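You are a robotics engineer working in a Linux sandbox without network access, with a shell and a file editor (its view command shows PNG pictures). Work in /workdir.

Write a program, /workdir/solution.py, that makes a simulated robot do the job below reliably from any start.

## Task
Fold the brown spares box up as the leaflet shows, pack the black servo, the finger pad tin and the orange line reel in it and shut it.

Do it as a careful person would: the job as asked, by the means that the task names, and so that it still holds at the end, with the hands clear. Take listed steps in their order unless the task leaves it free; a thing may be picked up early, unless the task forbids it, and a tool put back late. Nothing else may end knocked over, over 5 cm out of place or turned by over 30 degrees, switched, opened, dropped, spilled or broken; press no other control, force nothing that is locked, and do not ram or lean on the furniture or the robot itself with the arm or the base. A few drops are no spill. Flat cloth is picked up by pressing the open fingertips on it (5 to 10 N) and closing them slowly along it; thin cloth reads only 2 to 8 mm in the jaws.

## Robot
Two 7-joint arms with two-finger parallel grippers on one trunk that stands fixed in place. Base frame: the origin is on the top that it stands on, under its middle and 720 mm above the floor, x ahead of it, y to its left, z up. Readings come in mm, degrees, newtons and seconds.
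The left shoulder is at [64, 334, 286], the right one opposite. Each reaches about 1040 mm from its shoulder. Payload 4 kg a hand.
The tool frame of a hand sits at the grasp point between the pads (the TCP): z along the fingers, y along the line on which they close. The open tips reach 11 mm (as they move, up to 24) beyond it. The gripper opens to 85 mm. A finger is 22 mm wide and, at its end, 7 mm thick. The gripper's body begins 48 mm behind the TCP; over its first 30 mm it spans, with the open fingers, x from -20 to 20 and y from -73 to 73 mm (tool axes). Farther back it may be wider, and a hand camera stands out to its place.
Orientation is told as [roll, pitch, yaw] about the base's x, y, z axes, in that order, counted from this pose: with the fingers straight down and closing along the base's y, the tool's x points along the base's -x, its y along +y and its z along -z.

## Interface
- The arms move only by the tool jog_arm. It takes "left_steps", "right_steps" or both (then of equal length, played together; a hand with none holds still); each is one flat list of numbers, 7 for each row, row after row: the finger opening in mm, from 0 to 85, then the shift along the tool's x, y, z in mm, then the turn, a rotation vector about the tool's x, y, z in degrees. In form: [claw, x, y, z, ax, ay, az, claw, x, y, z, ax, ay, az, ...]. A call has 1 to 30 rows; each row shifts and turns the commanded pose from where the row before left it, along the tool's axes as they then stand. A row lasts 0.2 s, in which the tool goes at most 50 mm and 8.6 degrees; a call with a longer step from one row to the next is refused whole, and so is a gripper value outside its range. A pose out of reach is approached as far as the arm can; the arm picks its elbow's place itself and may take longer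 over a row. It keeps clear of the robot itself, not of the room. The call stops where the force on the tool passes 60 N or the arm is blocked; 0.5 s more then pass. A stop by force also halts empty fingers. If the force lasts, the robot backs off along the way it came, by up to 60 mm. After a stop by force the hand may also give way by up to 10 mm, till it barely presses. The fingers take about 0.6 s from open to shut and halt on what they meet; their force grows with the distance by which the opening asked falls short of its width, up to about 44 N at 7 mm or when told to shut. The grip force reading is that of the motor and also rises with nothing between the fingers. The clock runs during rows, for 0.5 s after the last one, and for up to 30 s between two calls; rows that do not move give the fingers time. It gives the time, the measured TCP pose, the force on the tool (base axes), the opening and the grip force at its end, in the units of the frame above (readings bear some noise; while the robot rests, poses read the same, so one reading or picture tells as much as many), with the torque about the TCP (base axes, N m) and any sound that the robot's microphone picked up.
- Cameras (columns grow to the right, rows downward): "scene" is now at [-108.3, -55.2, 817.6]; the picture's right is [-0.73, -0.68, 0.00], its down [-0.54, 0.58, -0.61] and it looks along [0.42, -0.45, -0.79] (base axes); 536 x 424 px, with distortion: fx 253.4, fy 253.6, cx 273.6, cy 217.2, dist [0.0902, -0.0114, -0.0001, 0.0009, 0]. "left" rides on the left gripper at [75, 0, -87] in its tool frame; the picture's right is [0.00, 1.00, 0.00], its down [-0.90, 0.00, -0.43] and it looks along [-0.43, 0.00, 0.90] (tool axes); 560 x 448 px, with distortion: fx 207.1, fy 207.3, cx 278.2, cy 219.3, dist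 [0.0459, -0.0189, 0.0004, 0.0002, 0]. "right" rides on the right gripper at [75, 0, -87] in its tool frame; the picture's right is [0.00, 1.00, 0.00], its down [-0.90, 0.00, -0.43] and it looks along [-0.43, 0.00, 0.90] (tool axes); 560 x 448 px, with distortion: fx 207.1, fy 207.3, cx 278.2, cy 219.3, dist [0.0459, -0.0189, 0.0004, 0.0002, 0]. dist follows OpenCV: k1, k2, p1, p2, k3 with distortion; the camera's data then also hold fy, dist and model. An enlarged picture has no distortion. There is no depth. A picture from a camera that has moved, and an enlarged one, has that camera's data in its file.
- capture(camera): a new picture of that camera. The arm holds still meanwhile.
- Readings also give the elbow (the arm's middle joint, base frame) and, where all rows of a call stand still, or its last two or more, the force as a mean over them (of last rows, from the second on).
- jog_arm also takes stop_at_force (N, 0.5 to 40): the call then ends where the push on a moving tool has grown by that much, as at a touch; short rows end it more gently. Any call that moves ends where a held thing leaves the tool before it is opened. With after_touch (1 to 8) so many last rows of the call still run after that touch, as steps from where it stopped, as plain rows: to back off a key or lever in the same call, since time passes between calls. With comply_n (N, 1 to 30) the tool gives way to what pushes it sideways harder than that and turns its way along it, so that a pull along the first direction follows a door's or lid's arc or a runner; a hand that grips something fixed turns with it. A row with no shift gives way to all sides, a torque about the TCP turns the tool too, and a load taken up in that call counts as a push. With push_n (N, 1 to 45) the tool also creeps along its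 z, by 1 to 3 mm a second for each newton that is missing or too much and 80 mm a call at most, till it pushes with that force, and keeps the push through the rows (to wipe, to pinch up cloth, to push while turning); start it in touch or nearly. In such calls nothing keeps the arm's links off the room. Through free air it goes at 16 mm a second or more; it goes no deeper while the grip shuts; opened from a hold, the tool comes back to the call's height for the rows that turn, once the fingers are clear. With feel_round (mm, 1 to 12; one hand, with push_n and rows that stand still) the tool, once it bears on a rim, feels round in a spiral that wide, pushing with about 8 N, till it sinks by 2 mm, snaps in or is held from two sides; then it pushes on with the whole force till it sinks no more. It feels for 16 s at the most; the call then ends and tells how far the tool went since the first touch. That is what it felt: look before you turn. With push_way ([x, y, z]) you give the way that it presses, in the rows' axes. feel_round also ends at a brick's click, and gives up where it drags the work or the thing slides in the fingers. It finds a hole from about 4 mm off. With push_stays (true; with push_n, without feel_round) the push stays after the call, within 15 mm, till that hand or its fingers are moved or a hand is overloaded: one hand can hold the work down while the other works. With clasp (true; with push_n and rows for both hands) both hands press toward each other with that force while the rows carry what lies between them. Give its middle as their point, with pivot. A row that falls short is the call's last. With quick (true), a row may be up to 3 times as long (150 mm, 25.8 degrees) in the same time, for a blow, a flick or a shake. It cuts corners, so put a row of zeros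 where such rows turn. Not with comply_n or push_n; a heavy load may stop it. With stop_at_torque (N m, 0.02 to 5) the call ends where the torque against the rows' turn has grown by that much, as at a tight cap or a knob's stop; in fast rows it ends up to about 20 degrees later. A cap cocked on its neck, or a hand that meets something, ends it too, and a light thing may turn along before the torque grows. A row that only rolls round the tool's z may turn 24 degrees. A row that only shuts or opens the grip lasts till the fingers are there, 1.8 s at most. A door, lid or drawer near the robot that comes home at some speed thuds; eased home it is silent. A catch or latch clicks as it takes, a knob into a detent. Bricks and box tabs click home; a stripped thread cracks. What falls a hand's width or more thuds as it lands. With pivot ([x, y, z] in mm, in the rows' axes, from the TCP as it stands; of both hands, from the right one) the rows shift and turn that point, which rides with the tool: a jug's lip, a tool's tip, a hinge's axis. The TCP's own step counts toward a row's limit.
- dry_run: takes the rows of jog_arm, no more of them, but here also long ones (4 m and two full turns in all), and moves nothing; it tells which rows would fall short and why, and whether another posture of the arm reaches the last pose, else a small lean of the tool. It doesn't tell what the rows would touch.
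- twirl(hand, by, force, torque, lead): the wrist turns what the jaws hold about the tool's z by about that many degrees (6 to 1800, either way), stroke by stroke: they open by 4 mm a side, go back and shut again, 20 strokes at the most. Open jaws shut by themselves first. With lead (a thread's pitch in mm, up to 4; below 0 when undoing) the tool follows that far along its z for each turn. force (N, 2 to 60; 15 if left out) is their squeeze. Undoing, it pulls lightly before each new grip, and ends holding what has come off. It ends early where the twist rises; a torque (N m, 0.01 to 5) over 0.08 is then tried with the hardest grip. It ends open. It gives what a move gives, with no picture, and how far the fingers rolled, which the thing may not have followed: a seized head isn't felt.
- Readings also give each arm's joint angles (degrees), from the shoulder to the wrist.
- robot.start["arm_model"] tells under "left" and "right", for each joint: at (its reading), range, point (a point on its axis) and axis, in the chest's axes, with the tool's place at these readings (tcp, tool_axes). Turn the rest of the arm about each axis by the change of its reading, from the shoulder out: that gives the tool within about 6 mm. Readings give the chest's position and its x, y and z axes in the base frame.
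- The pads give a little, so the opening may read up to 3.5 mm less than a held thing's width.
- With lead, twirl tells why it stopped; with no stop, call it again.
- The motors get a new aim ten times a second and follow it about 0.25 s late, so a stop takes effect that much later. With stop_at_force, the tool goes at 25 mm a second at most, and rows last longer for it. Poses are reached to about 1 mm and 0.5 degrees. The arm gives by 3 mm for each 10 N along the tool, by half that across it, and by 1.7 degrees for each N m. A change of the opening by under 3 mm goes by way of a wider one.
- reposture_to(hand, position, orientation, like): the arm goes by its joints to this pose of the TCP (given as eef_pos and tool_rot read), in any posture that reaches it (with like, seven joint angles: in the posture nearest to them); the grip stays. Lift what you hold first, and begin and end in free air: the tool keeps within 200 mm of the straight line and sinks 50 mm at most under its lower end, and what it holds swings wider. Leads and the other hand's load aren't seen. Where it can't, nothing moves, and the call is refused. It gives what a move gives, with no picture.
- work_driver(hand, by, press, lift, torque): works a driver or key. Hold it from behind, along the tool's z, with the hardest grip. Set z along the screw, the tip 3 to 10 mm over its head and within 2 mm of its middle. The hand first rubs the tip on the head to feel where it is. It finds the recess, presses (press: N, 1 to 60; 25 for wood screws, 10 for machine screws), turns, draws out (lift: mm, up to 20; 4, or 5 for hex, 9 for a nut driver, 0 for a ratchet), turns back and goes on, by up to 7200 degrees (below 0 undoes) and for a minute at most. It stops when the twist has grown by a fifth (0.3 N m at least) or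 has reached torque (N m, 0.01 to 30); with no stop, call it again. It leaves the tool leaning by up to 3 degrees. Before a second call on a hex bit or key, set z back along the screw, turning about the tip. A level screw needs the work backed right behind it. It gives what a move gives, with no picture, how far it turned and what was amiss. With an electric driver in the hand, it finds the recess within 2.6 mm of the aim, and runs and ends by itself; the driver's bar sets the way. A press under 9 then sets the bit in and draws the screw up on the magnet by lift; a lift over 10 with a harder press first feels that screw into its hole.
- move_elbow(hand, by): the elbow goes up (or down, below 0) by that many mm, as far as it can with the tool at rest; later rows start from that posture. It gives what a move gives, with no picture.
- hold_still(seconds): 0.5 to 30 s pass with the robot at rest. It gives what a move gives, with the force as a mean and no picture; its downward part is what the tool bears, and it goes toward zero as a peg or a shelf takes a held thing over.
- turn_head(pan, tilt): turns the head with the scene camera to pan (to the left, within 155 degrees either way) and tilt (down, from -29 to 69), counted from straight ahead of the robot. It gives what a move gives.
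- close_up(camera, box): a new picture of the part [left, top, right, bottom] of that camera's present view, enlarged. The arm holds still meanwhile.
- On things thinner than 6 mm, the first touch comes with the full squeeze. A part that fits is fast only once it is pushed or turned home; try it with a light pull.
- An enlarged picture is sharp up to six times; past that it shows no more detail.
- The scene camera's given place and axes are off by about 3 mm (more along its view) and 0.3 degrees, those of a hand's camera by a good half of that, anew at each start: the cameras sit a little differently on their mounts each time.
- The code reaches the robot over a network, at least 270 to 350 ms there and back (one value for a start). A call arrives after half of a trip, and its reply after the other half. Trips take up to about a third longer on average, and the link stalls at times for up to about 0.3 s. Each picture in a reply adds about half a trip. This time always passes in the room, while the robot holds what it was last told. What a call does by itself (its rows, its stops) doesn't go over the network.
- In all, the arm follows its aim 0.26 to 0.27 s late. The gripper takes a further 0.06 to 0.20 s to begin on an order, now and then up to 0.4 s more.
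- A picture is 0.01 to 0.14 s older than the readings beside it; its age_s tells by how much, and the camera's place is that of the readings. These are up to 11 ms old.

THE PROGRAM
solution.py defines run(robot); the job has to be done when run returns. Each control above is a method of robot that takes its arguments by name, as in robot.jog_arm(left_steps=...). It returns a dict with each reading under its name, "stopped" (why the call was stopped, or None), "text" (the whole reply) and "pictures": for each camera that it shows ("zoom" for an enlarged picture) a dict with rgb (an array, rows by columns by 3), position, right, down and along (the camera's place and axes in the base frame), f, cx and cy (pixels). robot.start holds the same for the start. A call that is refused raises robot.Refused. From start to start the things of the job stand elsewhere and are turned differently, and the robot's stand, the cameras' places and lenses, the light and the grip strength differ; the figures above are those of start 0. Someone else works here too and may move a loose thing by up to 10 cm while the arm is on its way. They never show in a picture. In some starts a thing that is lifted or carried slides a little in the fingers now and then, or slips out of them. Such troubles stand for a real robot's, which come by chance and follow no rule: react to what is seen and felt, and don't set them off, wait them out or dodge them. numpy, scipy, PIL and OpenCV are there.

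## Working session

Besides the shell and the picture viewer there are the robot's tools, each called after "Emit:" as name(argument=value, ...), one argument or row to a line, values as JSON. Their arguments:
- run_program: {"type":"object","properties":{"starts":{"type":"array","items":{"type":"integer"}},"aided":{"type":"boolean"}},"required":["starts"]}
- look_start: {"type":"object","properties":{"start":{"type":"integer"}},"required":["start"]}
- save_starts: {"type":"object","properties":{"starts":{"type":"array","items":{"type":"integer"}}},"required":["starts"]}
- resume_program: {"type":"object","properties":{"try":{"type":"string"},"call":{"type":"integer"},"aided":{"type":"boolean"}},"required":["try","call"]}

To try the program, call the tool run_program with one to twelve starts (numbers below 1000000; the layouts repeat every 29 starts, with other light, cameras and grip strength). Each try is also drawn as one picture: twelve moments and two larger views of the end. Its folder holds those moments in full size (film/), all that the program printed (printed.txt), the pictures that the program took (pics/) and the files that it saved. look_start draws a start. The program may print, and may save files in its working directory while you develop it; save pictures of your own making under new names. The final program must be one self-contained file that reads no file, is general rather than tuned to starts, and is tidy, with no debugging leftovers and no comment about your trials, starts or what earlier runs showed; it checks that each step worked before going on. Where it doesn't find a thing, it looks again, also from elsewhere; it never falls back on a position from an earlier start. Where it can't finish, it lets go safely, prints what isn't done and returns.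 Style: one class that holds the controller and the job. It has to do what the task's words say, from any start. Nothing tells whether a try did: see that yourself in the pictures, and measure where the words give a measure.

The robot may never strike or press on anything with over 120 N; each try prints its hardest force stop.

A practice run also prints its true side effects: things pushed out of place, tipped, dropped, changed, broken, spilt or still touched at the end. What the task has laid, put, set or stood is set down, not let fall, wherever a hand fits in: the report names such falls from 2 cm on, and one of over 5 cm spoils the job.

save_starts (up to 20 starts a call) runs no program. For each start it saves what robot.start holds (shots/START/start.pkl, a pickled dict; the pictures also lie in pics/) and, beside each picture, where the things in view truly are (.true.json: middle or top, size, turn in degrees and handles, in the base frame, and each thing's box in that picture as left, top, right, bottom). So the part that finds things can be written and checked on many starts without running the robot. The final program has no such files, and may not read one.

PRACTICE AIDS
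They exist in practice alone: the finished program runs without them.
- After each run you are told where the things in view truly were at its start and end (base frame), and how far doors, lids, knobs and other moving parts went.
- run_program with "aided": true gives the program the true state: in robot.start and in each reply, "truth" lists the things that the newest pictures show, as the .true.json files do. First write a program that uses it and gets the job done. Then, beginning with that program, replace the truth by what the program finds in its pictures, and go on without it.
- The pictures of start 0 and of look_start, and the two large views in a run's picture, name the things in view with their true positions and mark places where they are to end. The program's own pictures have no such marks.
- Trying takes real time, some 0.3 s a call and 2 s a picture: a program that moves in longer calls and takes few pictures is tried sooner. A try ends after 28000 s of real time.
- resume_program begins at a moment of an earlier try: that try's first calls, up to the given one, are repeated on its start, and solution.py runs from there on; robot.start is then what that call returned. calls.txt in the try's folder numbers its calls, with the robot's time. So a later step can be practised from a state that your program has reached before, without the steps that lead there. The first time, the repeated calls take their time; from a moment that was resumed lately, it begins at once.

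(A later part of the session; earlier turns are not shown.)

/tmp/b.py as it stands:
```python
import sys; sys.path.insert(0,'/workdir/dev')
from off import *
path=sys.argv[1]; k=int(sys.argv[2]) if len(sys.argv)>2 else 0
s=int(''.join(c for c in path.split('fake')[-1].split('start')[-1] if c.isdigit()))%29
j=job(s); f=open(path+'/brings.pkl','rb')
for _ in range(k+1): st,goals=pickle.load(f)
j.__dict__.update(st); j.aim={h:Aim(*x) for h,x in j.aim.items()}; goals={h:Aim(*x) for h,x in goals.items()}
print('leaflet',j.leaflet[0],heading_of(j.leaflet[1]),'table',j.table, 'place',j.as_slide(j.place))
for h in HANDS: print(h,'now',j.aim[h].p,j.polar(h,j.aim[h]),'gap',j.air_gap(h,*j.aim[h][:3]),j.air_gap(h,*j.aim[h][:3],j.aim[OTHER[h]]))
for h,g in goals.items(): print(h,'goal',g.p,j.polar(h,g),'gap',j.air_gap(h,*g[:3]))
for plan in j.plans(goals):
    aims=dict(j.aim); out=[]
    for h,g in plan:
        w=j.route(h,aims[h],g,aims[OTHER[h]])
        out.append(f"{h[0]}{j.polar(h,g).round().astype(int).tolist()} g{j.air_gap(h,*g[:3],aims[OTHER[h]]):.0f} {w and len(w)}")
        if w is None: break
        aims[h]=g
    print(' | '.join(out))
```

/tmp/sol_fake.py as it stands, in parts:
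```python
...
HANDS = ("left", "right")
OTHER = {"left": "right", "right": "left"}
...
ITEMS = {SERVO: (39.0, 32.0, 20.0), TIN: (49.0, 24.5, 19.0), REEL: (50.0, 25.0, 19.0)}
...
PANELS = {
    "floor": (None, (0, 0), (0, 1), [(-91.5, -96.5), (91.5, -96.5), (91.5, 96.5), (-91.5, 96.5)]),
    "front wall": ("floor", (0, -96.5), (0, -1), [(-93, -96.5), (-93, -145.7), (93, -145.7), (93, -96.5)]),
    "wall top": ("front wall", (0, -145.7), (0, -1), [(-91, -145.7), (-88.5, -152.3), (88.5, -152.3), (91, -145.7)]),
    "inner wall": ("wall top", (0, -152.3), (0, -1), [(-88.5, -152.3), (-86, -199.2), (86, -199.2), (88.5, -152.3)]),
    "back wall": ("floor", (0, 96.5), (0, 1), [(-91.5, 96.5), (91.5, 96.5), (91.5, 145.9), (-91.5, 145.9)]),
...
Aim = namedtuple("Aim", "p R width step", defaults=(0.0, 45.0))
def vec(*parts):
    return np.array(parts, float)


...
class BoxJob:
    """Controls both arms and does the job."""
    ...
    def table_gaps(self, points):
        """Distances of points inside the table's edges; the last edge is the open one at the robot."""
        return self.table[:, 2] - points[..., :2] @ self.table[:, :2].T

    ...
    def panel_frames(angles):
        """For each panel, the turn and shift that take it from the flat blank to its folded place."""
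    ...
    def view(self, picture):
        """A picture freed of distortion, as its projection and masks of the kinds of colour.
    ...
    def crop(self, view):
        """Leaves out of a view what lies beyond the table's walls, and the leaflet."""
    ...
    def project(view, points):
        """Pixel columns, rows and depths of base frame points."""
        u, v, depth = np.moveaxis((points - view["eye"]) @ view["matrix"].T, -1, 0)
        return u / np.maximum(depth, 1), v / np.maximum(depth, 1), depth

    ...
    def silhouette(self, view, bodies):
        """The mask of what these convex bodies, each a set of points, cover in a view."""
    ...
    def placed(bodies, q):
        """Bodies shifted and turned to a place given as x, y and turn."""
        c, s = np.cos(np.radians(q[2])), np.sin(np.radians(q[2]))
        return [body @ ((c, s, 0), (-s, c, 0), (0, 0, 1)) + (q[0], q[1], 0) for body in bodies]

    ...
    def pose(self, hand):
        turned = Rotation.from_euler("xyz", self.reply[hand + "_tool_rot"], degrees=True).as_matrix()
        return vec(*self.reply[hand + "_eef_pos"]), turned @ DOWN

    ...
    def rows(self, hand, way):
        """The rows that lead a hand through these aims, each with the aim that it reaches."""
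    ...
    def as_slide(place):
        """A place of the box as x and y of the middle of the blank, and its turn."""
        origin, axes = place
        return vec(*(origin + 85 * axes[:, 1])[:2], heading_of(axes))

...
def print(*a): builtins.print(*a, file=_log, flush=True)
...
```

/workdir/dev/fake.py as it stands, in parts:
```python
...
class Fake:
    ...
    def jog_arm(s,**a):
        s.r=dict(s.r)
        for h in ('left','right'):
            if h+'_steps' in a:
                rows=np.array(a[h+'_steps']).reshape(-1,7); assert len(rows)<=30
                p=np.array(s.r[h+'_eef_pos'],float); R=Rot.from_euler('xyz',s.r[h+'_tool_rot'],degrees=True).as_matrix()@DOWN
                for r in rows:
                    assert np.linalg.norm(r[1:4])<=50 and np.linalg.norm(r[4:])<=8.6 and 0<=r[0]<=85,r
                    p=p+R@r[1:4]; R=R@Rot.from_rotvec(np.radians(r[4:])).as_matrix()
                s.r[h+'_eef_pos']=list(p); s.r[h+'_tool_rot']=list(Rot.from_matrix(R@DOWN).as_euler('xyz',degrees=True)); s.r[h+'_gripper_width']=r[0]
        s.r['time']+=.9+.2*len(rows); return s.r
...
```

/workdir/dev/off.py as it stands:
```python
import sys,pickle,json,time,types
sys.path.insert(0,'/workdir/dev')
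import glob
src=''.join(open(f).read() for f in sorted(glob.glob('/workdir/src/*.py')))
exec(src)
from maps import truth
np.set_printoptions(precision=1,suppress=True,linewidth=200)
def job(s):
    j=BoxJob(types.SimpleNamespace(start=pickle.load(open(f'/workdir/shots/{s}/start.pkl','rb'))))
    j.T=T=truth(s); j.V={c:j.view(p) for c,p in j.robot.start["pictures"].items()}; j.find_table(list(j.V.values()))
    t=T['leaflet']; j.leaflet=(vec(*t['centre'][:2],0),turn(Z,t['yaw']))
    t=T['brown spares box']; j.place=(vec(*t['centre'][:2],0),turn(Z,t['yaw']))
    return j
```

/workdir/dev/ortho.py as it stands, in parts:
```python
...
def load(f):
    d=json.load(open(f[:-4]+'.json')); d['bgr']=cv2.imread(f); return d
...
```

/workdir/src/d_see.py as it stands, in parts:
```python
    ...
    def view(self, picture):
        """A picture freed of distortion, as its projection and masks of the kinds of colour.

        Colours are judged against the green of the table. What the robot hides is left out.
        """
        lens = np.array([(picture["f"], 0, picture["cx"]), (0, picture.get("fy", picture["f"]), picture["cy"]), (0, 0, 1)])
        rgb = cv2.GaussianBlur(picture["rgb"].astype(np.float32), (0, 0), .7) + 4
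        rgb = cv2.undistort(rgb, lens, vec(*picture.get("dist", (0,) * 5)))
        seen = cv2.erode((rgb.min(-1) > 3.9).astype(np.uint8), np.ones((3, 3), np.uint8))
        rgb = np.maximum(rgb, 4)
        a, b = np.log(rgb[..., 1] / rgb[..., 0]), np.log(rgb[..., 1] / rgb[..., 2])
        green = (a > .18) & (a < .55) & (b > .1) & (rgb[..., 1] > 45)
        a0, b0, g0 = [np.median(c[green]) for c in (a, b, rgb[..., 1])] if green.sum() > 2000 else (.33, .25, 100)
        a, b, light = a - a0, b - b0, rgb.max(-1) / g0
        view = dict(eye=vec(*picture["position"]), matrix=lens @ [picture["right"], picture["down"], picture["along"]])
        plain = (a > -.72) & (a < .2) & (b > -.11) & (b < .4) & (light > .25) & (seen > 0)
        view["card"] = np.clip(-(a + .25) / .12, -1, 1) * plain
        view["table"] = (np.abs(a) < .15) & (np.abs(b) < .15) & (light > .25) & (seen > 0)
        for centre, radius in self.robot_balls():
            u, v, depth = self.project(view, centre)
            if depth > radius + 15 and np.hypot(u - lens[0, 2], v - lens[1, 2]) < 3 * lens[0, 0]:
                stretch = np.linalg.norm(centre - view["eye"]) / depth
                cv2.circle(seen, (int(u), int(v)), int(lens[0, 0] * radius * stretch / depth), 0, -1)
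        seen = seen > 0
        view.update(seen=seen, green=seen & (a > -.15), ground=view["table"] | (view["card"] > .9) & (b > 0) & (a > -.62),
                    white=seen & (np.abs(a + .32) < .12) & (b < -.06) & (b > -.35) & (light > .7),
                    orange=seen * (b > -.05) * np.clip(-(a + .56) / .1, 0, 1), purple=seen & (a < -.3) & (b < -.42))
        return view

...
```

View /tmp/a.png

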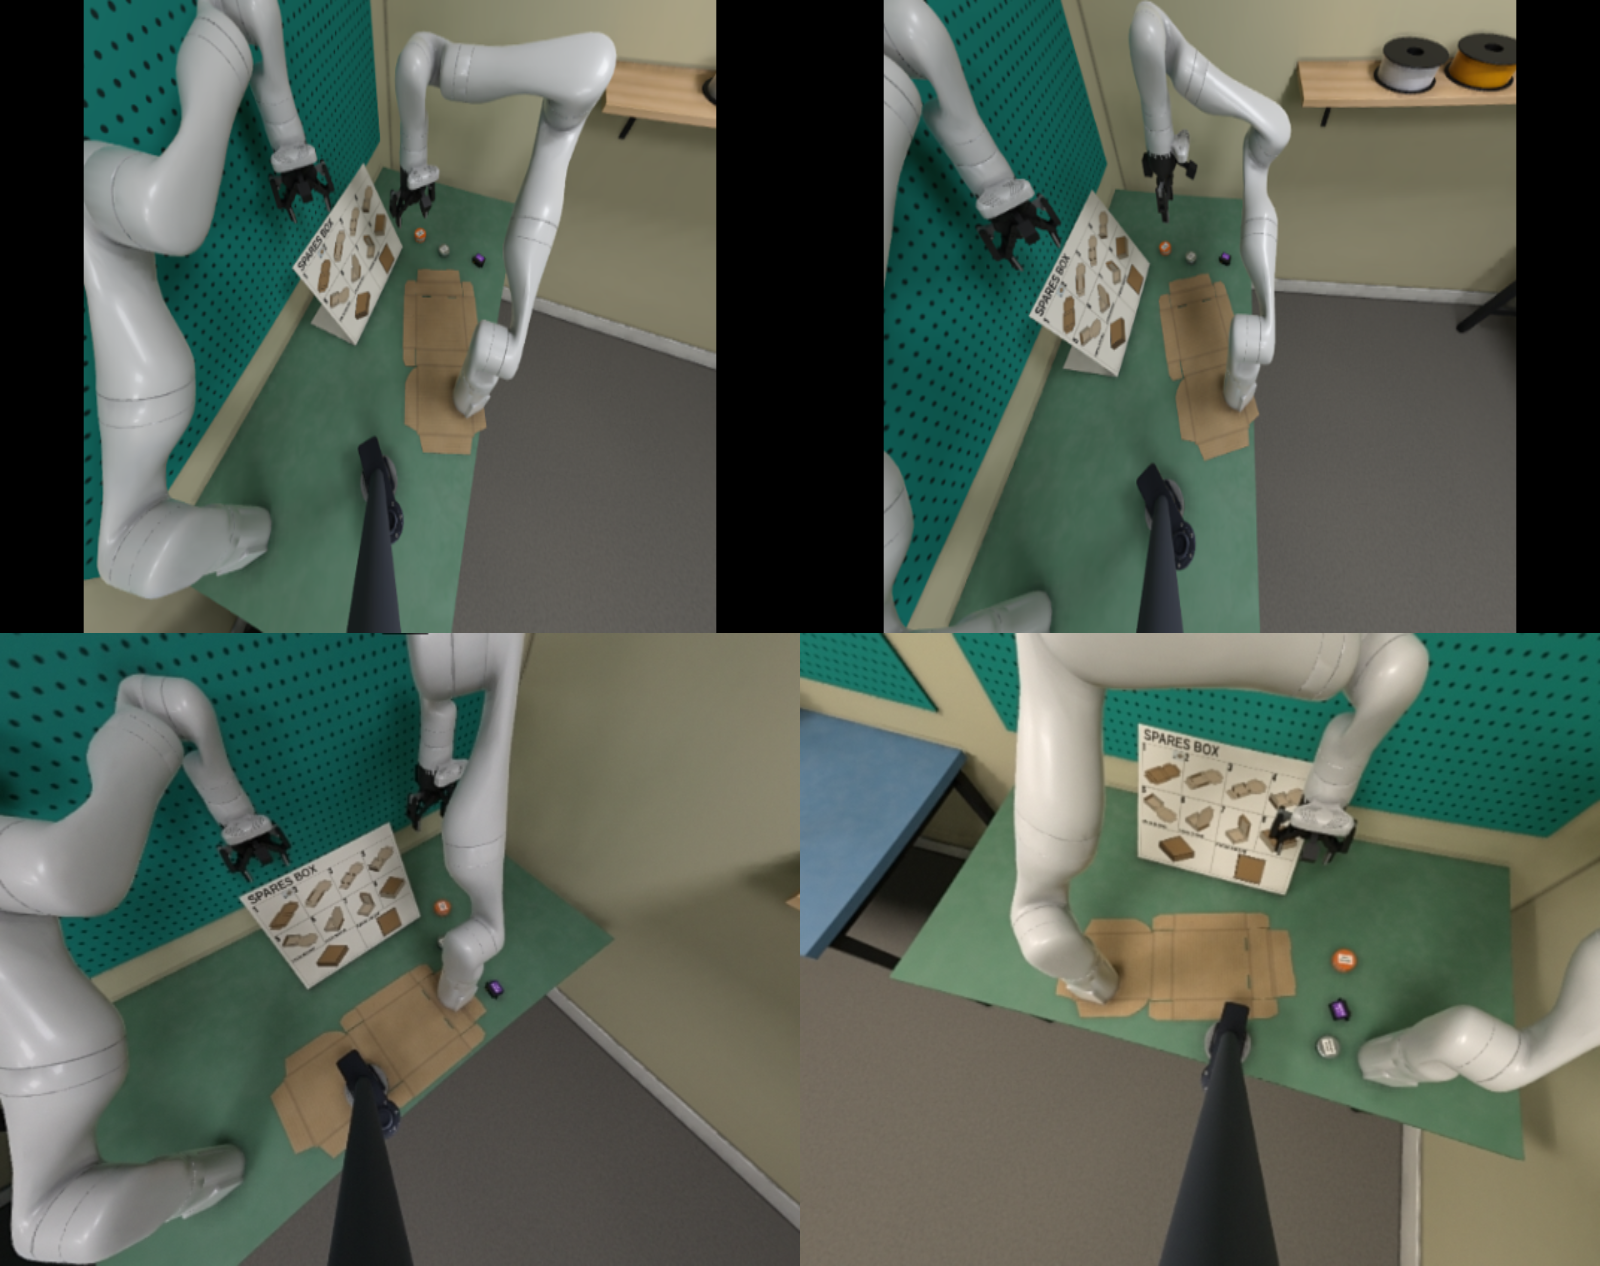

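```bash
cd /workdir; cat > /tmp/s.py <<'E'
import sys; sys.path.insert(0,'/workdir/dev')
from off import *
def L(p):
    f=open(p,'rb'); o=[]
    while 1:
        try:o.append(pickle.load(f))
        except EOFError: return o
for s in (22,25):
    j=job(s); t=j.T['tape roll']; print(s,t,j.table_gaps(vec(*t['centre'])))
for s in (0,17,22):
    T=L(f'runs/046_start{s}/looks.pkl')[-1][5]; j=job(s)
    for n,t in T.items():
        if n not in PANELS and n not in ITEMS: print(s,n,t.get('centre'),t.get('size'),j.table_gaps(vec(*t.get('centre',(0,0,0)))))
for s in range(29):
    j=job(s); print(s,j.table[:,2].round(), 'len',(j.table[0,2]+j.table[2,2]).round(),(j.table[1,2]+j.table[3,2]).round(),'leaflet',j.table_gaps(j.leaflet[0]).round())
E
python /tmp/s.py
```

```text
22 {'name': 'tape roll', 'centre': [330.0, 259.0, 562.0], 'size': [108.0, 36.0, 108.0], 'yaw': -45.0, 'tilt': 0, 'foot_top_z': [508.0, 616.0]} [1055.9   46.2  344.8  649.8]
25 {'name': 'tape roll', 'centre': [566.0, 200.0, 562.0], 'size': [108.0, 36.0, 108.0], 'yaw': -90.0, 'tilt': 0, 'foot_top_z': [508.0, 616.0]} [1050.   42.  310.  654.]
0 box [391.0, -433.0, 2.0] [183.0, 193.0, 3.0] [523.4 478.3 700.1 230.4]
0 inside None [156.0, 156.0] [1106.5  458.8  117.   249.9]
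0 leaflet [529.0, -107.0, 133.0] [420.0, 193.0, 265.0] [662.  152.6 561.5 556.2]
17 box [392.0, -161.0, 2.0] [183.0, 193.0, 3.0] [ 234.9  256.  1167.   440. ]
17 inside None [156.0, 156.0] [ 395.9  648.  1006.    48. ]
17 leaflet [530.0, 357.0, 133.0] [420.0, 193.0, 265.0] [752.9 118.  649.  578. ]
17 tape roll [616.0, 650.0, 562.0] [108.0, 36.0, 108.0] [1045.9   32.   356.   664. ]
22 box [302.0, -366.0, 2.0] [183.0, 193.0, 3.0] [629.7 504.3 771.  191.7]
22 inside None [156.0, 156.0] [1102.4  463.1  298.3  232.9]
22 leaflet [569.0, -141.0, 133.0] [420.0, 193.0, 265.0] [603.  156.1 797.6 539.9]
22 tape roll [330.0, 259.0, 562.0] [108.0, 36.0, 108.0] [1055.9   46.2  344.8  649.8]
0 [1106.  459.  117.  250.] len 1224.0 709.0 leaflet [662. 153. 561. 556.]
1 [609. 643. 801.  52.] len 1409.0 695.0 leaflet [752. 117. 657. 577.]
2 [502. 647. 812.  53.] len 1314.0 700.0 leaflet [773. 130. 541. 570.]
3 [498. 648. 910.  48.] len 1408.0 696.0 leaflet [724. 158. 684. 538.]
4 [1093.  449.  185.  255.] len 1279.0 704.0 leaflet [780. 165. 499. 538.]
5 [502. 646. 893.  52.] len 1395.0 698.0 leaflet [720. 146. 675. 552.]
6 [995. 455. 297. 266.] len 1292.0 721.0 leaflet [797. 194. 495. 527.]
7 [1098.  450.  169.  244.] len 1267.0 694.0 leaflet [769. 146. 498. 548.]
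8 [546. 648. 758.  48.] len 1304.0 696.0 leaflet [699. 131. 605. 565.]
9 [498. 648. 894.  48.] len 1392.0 696.0 leaflet [687. 142. 705. 554.]
10 [1103.  449.  121.  249.] len 1224.0 698.0 leaflet [722. 153. 503. 545.]
11 [995. 449. 314. 266.] len 1309.0 715.0 leaflet [745. 138. 564. 577.]
12 [995. 449. 195. 237.] len 1190.0 687.0 leaflet [714. 119. 476. 568.]
13 [498. 648. 910.  48.] len 1408.0 696.0 leaflet [688. 139. 720. 557.]
14 [1108.  450.  156.  250.] len 1264.0 699.0 leaflet [798. 162. 466. 538.]
15 [1001.  449.  393.  237.] len 1394.0 687.0 leaflet [720. 130. 674. 557.]
16 [602. 656. 798.  48.] len 1400.0 704.0 leaflet [699. 146. 701. 558.]
17 [ 396.  648. 1006.   48.] len 1402.0 696.0 leaflet [753. 118. 649. 578.]
18 [1114.  461.  155.  266.] len 1269.0 726.0 leaflet [723. 162. 546. 565.]
19 [1092.  457.   64.  237.] len 1156.0 694.0 leaflet [605. 187. 551. 507.]
20 [594. 648. 798.  48.] len 1392.0 696.0 leaflet [699. 123. 693. 573.]
21 [450. 648. 942.  48.] len 1392.0 696.0 leaflet [713. 180. 679. 516.]
22 [1102.  463.  298.  233.] len 1401.0 696.0 leaflet [603. 156. 798. 540.]
23 [602. 648. 795.  56.] len 1397.0 704.0 leaflet [688. 127. 709. 577.]
24 [1001.  449.  188.  250.] len 1189.0 699.0 leaflet [773. 173. 416. 525.]
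25 [850. 608. 510.  88.] len 1360.0 696.0 leaflet [640. 186. 720. 510.]
26 [1011.  454.  171.  250.] len 1182.0 704.0 leaflet [626. 176. 556. 528.]
27 [1097.  451.  123.  245.] len 1220.0 696.0 leaflet [761. 166. 459. 530.]
28 [995. 449. 353. 249.] len 1349.0 698.0 leaflet [683. 181. 666. 517.]
```

```bash
cd /workdir; cat > dev/replay.py <<'E'
"""offline replay of looks: L(path), setup(entry,start) -> job with .views; overlay(j,views,[(q,angles,colour)])"""
import os; os.environ['OMP_NUM_THREADS']=os.environ['OPENBLAS_NUM_THREADS']='1'
import sys; sys.path.insert(0,'/workdir/dev')
from off import *
SH=lambda n: ''.join(w[0] for w in n.split()).upper() if ' ' in n else n
def L(p):
    f=open(p,'rb'); o=[]
    while 1:
        try:o.append(pickle.load(f))
        except EOFError: return o
def looks(run): return L(glob.glob(f'/workdir/runs/{run}')[0]+'/looks.pkl')
_base={}
def setup(e,s):
    n,kind,shots,state,args,T,tp=e
    if s%29 not in _base: _base[s%29]=pickle.load(open(f'/workdir/shots/{s%29}/start.pkl','rb'))
    j=BoxJob(types.SimpleNamespace(start=_base[s%29])); j.__dict__.update({k:v for k,v in state.items() if k not in('radii',)}); j.aim={h:Aim(*x) for h,x in j.aim.items()}
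    j.views=[]; j.pics=[]
    for p,r in shots:
        j.reply=r; p={**p,'rgb':cv2.imdecode(p['rgb'],1)}; j.pics.append(p); j.views.append(j.crop(j.view(p)))
    j.T,j.tp=T,tp; j.true={k:v['now'] for k,v in T.items() if 'now' in v and k in PANELS}
    return j
def overlay(j,models,mask=False):
    out=[]
    for p,v in zip(j.pics,j.views):
        lens=np.array([(p['f'],0,p['cx']),(0,p.get('fy',p['f']),p['cy']),(0,0,1)])
        im=cv2.undistort(p['rgb'],lens,vec(*p.get('dist',(0,)*5)))[...,::-1].copy()
        if mask: im=(im*.45+np.stack([60*(v['card']==0),110*(v['card']<0),140*(v['card']>0)],-1)).astype(np.uint8)
        for q,angles,col in models:
            for name,(R,t) in j.panel_frames(angles).items():
                o=np.array([(x,y,1.5) for x,y in PANELS[name][3]]); o=np.concatenate([np.linspace(a,b,8) for a,b in zip(o,np.roll(o,-1,0))])
                u,w,d=j.project(v,j.placed([o@R.T+t-85*Y],q)[0]); ok=d>10
                if ok.sum()>1: cv2.polylines(im,[(16*np.c_[u,w][ok]).astype(np.int32)],False,col,1,cv2.LINE_AA,4)
        out.append(cv2.resize(im,(560,448)))
    return np.hstack(out)
E
cat > /tmp/s.py <<'E'
import sys; sys.path.insert(0,'/workdir/dev')
from replay import *
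E=looks('046_start17'); rows=[]
for e in E:
    if e[0] in (33,364,96) and e[1]=='box':
        j=setup(e,17); m=[(j.as_slide(j.tp),j.true,(0,255,255))]; print(e[0],len(j.views),{SH(k):round(v) for k,v in j.true.items()})
        a=overlay(j,m); b=overlay(j,m,True); r=np.hstack([a,b]) if len(j.views)==1 else np.vstack([a,b]); rows.append(r)
cv2.imwrite('/tmp/a.png',np.vstack(rows))
E
python /tmp/s.py
```

```text
33 1 {'RLW': 0, 'IW': 0, 'RBE': 0, 'WT': 0, 'FW': 0, 'RFE': 0, 'LFE': 0, 'RS': 0, 'lid': 0, 'BW': 0, 'LS': 0, 'LBE': 0, 'LLW': 0, 'LF': 0}
96 2 {'RLW': 0, 'IW': 0, 'RBE': 34, 'WT': 0, 'FW': 0, 'RFE': 84, 'LFE': -37, 'RS': 84, 'lid': 0, 'BW': 0, 'LS': 83, 'LBE': -37, 'LLW': 0, 'LF': 0}
364 2 {'RLW': 90, 'IW': 92, 'RBE': 90, 'WT': 87, 'FW': 89, 'RFE': 90, 'LFE': 90, 'RS': 89, 'lid': 6, 'BW': 0, 'LS': 89, 'LBE': 85, 'LLW': 101, 'LF': 59}
```

View /tmp/a.png

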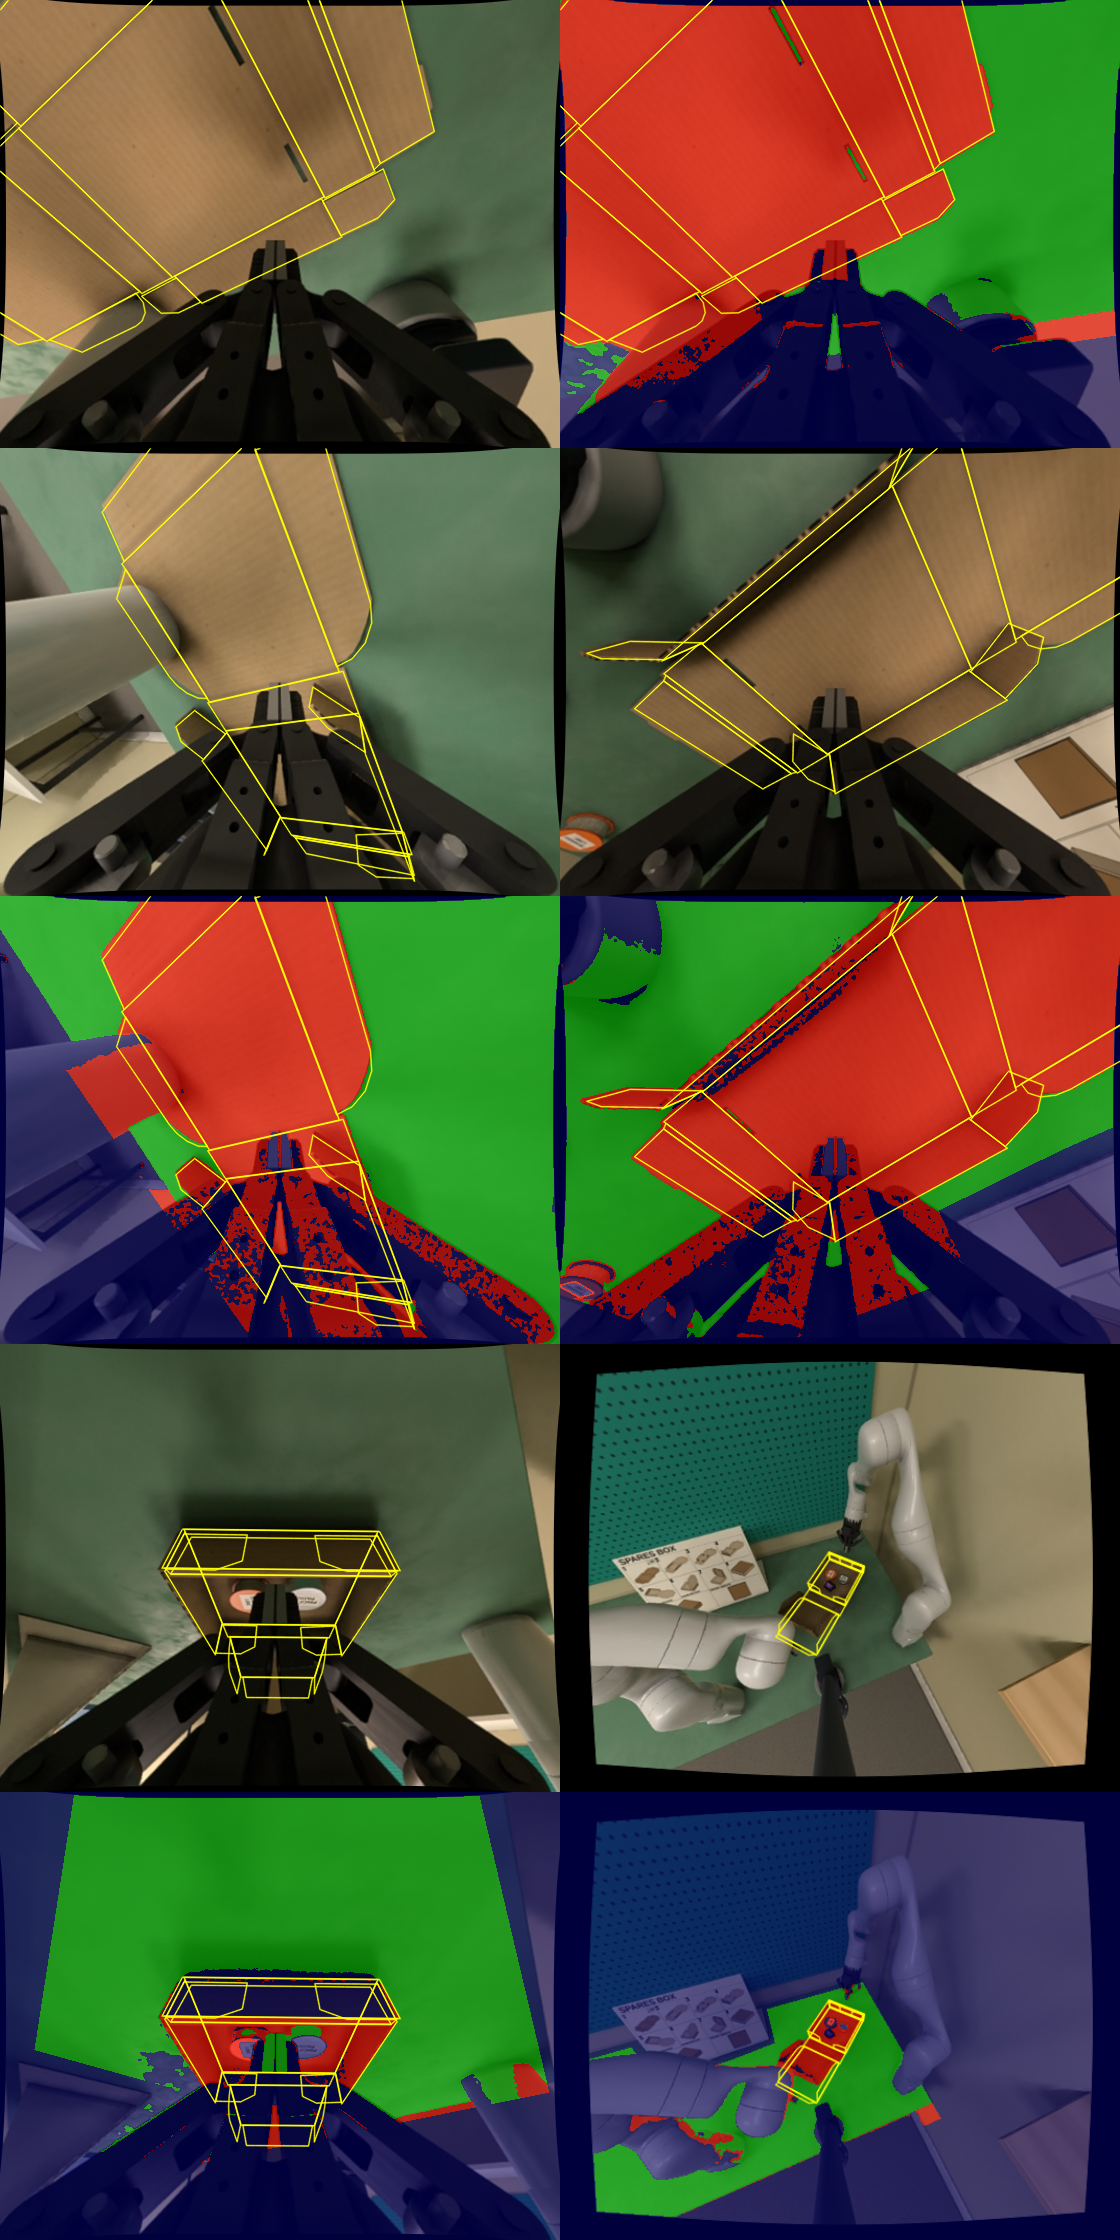

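```bash
cd /workdir; ls -l --time-style=full-iso runs/046_start*/log.txt runs/046_start*/film.png; for s in 5 21 25; do echo == $s; cut -c1-170 /tmp/fake$s/log.txt | tail -7; done; for s in 5 21 25; do python /tmp/b.py /tmp/fake$s 2>&1 | tail -12; done; grep -h PLAN /tmp/fake*/log.txt | cut -c1-200
```

```text
-rw-r--r-- 1 agent agent 1249873 1970-01-01 00:00:00.000000000 +0000 runs/046_start0/film.png
-rw-r--r-- 1 agent agent    8288 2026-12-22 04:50:35.233781992 +0000 runs/046_start0/log.txt
-rw-r--r-- 1 agent agent 1224226 1970-01-01 00:00:00.000000000 +0000 runs/046_start17/film.png
-rw-r--r-- 1 agent agent   19092 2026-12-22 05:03:56.809787006 +0000 runs/046_start17/log.txt
-rw-r--r-- 1 agent agent 1214673 1970-01-01 00:00:00.000000000 +0000 runs/046_start22/film.png
-rw-r--r-- 1 agent agent    2230 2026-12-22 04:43:27.833728193 +0000 runs/046_start22/log.txt
== 5
1 PLAN [179, 145, -17]RS [186, -10, 25]LS,RFE,RBE [312, -98, 54]LFE,LBE,FW,RLW,LLW,LF,BW [260, -29, 6]lid cpu 62
1 1 CARRY finger pad tin [  16. -152.] 77
   -> [310. 530.]
   in bring < bring < take_up < take_up < fold_flap < fold
11 27   . setback: no free way for the arms: |  
Not finished, as too many setbacks. Not folded: right side, left side, right front ear, left front ear, right back ear, left back ear, front wall, right lid wing, left li
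END 29.700000000000003 cpu 64 [] 
== 21
151 455 CARRY black servo [370. 590.] 1
   -> [ 340.7 -118.7]
162 485 CARRY finger pad tin [490. 590.] 1
   in bring < bring < carry < carry < pack
168 498   . setback: no free way for the arms: |  | box [115. 329.] -44.4  
Not finished, as too many setbacks. Not folded: back wall, lid. Not packed: finger pad tin, orange line reel.
END 507.7999999999999 cpu 67 ['lid flap'] 
== 25
1 PLAN cpu 88
   in 
1 2   . setback: no place was found where both hands reach the card: |  
Not finished, as too many setbacks. Not folded: right side, left side, right front ear, left front ear, right back ear, left back ear, front wall, right lid wing, left li
END 7.9 cpu 88 [] 
 [ -0.    1.  892.7]
 [ -1.   -0.   52.2]] place [211.3 143.4 -17. ]
left now [312.7 528.4 100. ] [ 26.2 359.  113.1 -56.2   8.4 -12.5] gap 48.408890084531166 48.408890084531166
right now [ 459.9 -329.9  146.4] [  0. 400. 170. -70.  -0.  -0.] gap 38.50851028553069 38.50851028553069
left goal [341.9   9.3  85.2] [-55.1 468.4 102.   38.1   8.2  -8.8] gap 32.8082058214695
right goal [123.3  85.7  93.1] [ 86.1 481.  108.4 -58.1  11.6   6.6] gap 40.73836071401577
l[-55, 468, 102, 38, 8, -9] g33 14 | r[86, 481, 108, -58, 12, 7] g-7 None
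r[86, 481, 108, -58, 12, 7] g41 14 | l[-55, 468, 102, 38, 8, -9] g-7 None
r[0, 400, 170, -70, 0, 0] g39 1 | l[-55, 468, 102, 38, 8, -9] g33 14 | r[86, 481, 108, -58, 12, 7] g-7 None
l[24, 320, 170, -70, 0, 0] g63 3 | r[86, 481, 108, -58, 12, 7] g41 14 | l[-55, 468, 102, 38, 8, -9] g-7 None
l[24, 320, 170, -70, 0, 0] g63 3 | r[0, 400, 170, -70, 0, 0] g39 1 | l[-55, 468, 102, 38, 8, -9] g33 14 | r[86, 481, 108, -58, 12, 7] g-7 None
r[12, 320, 170, -70, 0, 0] g51 3 | l[24, 320, 170, -70, 0, 0] g63 3 | r[86, 481, 108, -58, 12, 7] g41 12 | l[-55, 468, 102, 38, 8, -9] g-7 None
leaflet [468. 263.   0.] -83.0 table [[ -0.  -1. 450.]
 [  1.   0. 648.]
 [  0.   1. 942.]
 [ -1.   0.  48.]] place [312.2 -98.4  54.4]
left now [490. 590. 101.] [ 31.2 502.6 124.7 -61.2  -0.    0. ] gap 42.69699668399704 42.69699668399704
right now [ 459.9 -330.1  146.3] [  0. 400. 170.   0.  -0.  -0.] gap 40.0 40.0
left goal [ 366.5 -179.   104. ] [-58.9 594.1 127.7 -41.1  -0.   -0. ] gap 49.19988167841071
r[0, 400, 170, 0, 0, 0] g40 1 | l[-59, 594, 128, -41, 0, 0] g49 None
l[36, 480, 170, -70, 0, 0] g62 2 | r[0, 400, 170, 0, 0, 0] g40 1 | l[-59, 594, 128, -41, 0, 0] g49 None
Traceback (most recent call last):
  File "/tmp/b.py", line 5, in <module>
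    j=job(s); f=open(path+'/brings.pkl','rb')
                ~~~~^^^^^^^^^^^^^^^^^^^^^^^^^
FileNotFoundError: [Errno 2] No such file or directory: '/tmp/fake25/brings.pkl'
1 PLAN [274, -381, 76]RS,LS,RFE,LFE,RBE,LBE,FW [386, -343, 60]RLW,LLW,LF,BW,lid cpu 28
1 PLAN [230, -73, 17]RS,LS,RFE,RBE,LBE [333, -148, 36]LFE,FW,RLW,LLW,LF,BW,lid cpu 35
1 PLAN [228, -341, 56]RS,LS,RFE,LFE,RBE [381, -345, 65]LBE,FW,RLW,LLW,LF,BW,lid cpu 31
1 PLAN [259, -286, 29]RS,LS,RFE,LFE,RBE [384, -329, 63]LBE,FW,RLW,LLW,LF,BW,lid cpu 34
1 PLAN [368, -320, 75]RS,LS,RFE,LFE,RBE,LBE,FW,RLW,LLW [389, -328, 69]LF,BW,lid cpu 38
1 PLAN [220, 220, -19]RS [186, 195, 0]LS,RFE,RBE [214, 180, 23]LFE,LBE,FW [223, 293, -5]RLW,LLW,LF,BW,lid cpu 38
1 PLAN [274, -327, 15]RS,LS,RFE,LFE,RBE [387, -348, 61]LBE,FW,RLW,LLW,LF,BW,lid cpu 23
1 PLAN [358, -331, 78]RS,LS,RFE,LFE,RBE,LBE,FW,RLW,LLW [389, -328, 69]LF,BW,lid cpu 35
1 PLAN [194, 156, -9]RS,LS,RFE,RBE [264, 113, 7]LFE,LBE,FW,RLW,LLW,LF,BW,lid cpu 26
1 PLAN [228, 205, 17]RS,LS,RFE,RBE,LBE [301, 146, 19]LFE,FW,LLW,LF [265, -25, 0]RLW,BW,lid cpu 0
1 PLAN [260, -263, 22]RS,LS,RFE,LFE,RBE [386, -343, 60]LBE,FW,RLW,LLW,LF,BW,lid cpu 25
1 PLAN [223, -386, 77]RS [253, -303, 32]LS,RFE,LFE,RBE [336, -407, 61]LBE,FW,RLW [262, -322, 14]LLW,LF,BW,lid cpu 48
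1 PLAN [201, 212, -5]RS,LS,RFE,RBE [237, 164, 16]LFE,LBE,FW,LF [277, 116, 14]LLW [247, 302, 10]RLW,BW,lid cpu 68
1 PLAN [210, 196, 14]RS,LS,RBE,LBE [264, 303, -12]RFE,LFE,FW,RLW,LLW,LF,BW,lid cpu 30
1 PLAN [203, -51, 10]RS,LS,RFE,RBE [312, -98, 54]LFE,LBE,FW,RLW,LLW,LF,BW [297, -60, 12]lid cpu 50
1 PLAN [225, -330, 64]RS,LS,RFE,LFE,RBE [376, -351, 54]LBE,FW,RLW,LLW,LF,BW,lid cpu 34
1 PLAN [259, 270, -18]RS,LS,RFE,LFE,RBE [307, 333, -31]LBE,FW,RLW,LLW,LF,BW,lid cpu 25
1 PLAN [242, -336, 59]RS,LS,RFE,LFE,RBE [377, -353, 64]LBE,FW,RLW,LLW,LF,BW,lid cpu 33
1 PLAN cpu 88
1 PLAN [245, -338, 54]RS,LS,RFE,LFE,RBE [369, -343, 64]LBE,FW,RLW,LLW,LF,BW,lid cpu 34
1 PLAN [377, -379, 76]RS,LS,RFE,LFE,RBE,LBE,FW,RLW,LLW [384, -338, 61]LF,BW,lid cpu 22
1 PLAN [234, -319, 51]RS,LS,RFE,LFE,RBE [377, -381, 58]LBE,FW,RLW,LLW,LF [345, -320, 44]BW,lid cpu 40
1 PLAN [196, 190, -5]RS,LS,RFE [165, 104, 7]RBE [312, -98, 54]LFE,LBE,FW,RLW,LLW,LF,BW [266, -41, 7]lid cpu 63
1 PLAN [286, -345, 18]RS,LS,RFE,LFE,RBE [368, -330, 66]LBE,FW,RLW,LLW,LF,BW,lid cpu 32
1 PLAN [179, 145, -17]RS [186, -10, 25]LS,RFE,RBE [312, -98, 54]LFE,LBE,FW,RLW,LLW,LF,BW [260, -29, 6]lid cpu 62
1 PLAN [355, -355, 71]RS,LS,RFE,LFE,RBE,LBE,FW,RLW,LLW [382, -334, 62]LF,BW,lid cpu 35
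1 PLAN [265, -325, 40]RS,LS,RFE,LFE,RBE [367, -355, 60]LBE,FW,RLW,LLW,LF,BW,lid cpu 27
1 PLAN [186, 195, 4]RS,LS,RFE,RBE [230, 156, 15]LFE,LBE,FW,LF [253, 282, -5]RLW,LLW,BW,lid cpu 41
1 PLAN [186, 195, 4]RS,LS,RFE,RBE [264, 113, 7]LFE,LBE,FW,RLW,LLW,LF,BW,lid cpu 30
```

```bash
cd /workdir
cat > /tmp/s.py <<'E'
import sys; sys.path.insert(0,'/workdir/dev')
from replay import *
E=looks('046_start17'); out=[]; seenw=set()
def fingers(w):
    tip=np.sqrt(57.5**2-(w/2-5.5)**2)-33
    box=lambda x,y0,y1,z:[(a*x,y,z) for a in (-1,1) for y in (y0,y1)]
    pad=box(13,w/2-2,w/2+9,tip+2)+box(15,w/2-2,w/2+15,tip-24)
    link=box(16,w/2-2,w/2+26,tip-28)+box(22,0,66+w/8,-58)
    return [np.array(b)*(1,s,1) for b in (pad,link) for s in (-1,1)]
for e in E:
    for p,r in e[2]:
        for h in HANDS:
            if np.linalg.norm(vec(*p['position'])-r[h+'_eef_pos'])<125:
                w=r[h+'_gripper_width']; k=(round(w/10),h)
                if k in seenw or len(out)>=6 or (k[0],OTHER[h]) in seenw and k[0]>0: continue
                seenw.add(k); j=setup((*e[:2],[(p,r)],*e[3:]),17); P,R=j.pose(h); m=j.silhouette(j.views[0],[P+b@R.T for b in fingers(w)])
                im=overlay(j,[]); im=(255*(im/255.)**.6).astype(np.uint8); cs,_=cv2.findContours(m,cv2.RETR_LIST,cv2.CHAIN_APPROX_NONE); cv2.drawContours(im,cs,-1,(0,255,255),1); cv2.putText(im,f'{h} {w}',(5,20),0,.6,(0,0,255)); out.append(im)
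while len(out)%3: out.append(0*out[0])
cv2.imwrite('/tmp/a.png',np.vstack([np.hstack(out[i:i+3]) for i in range(0,len(out),3)]))
E
python /tmp/s.py
```

```text
(no output)
```

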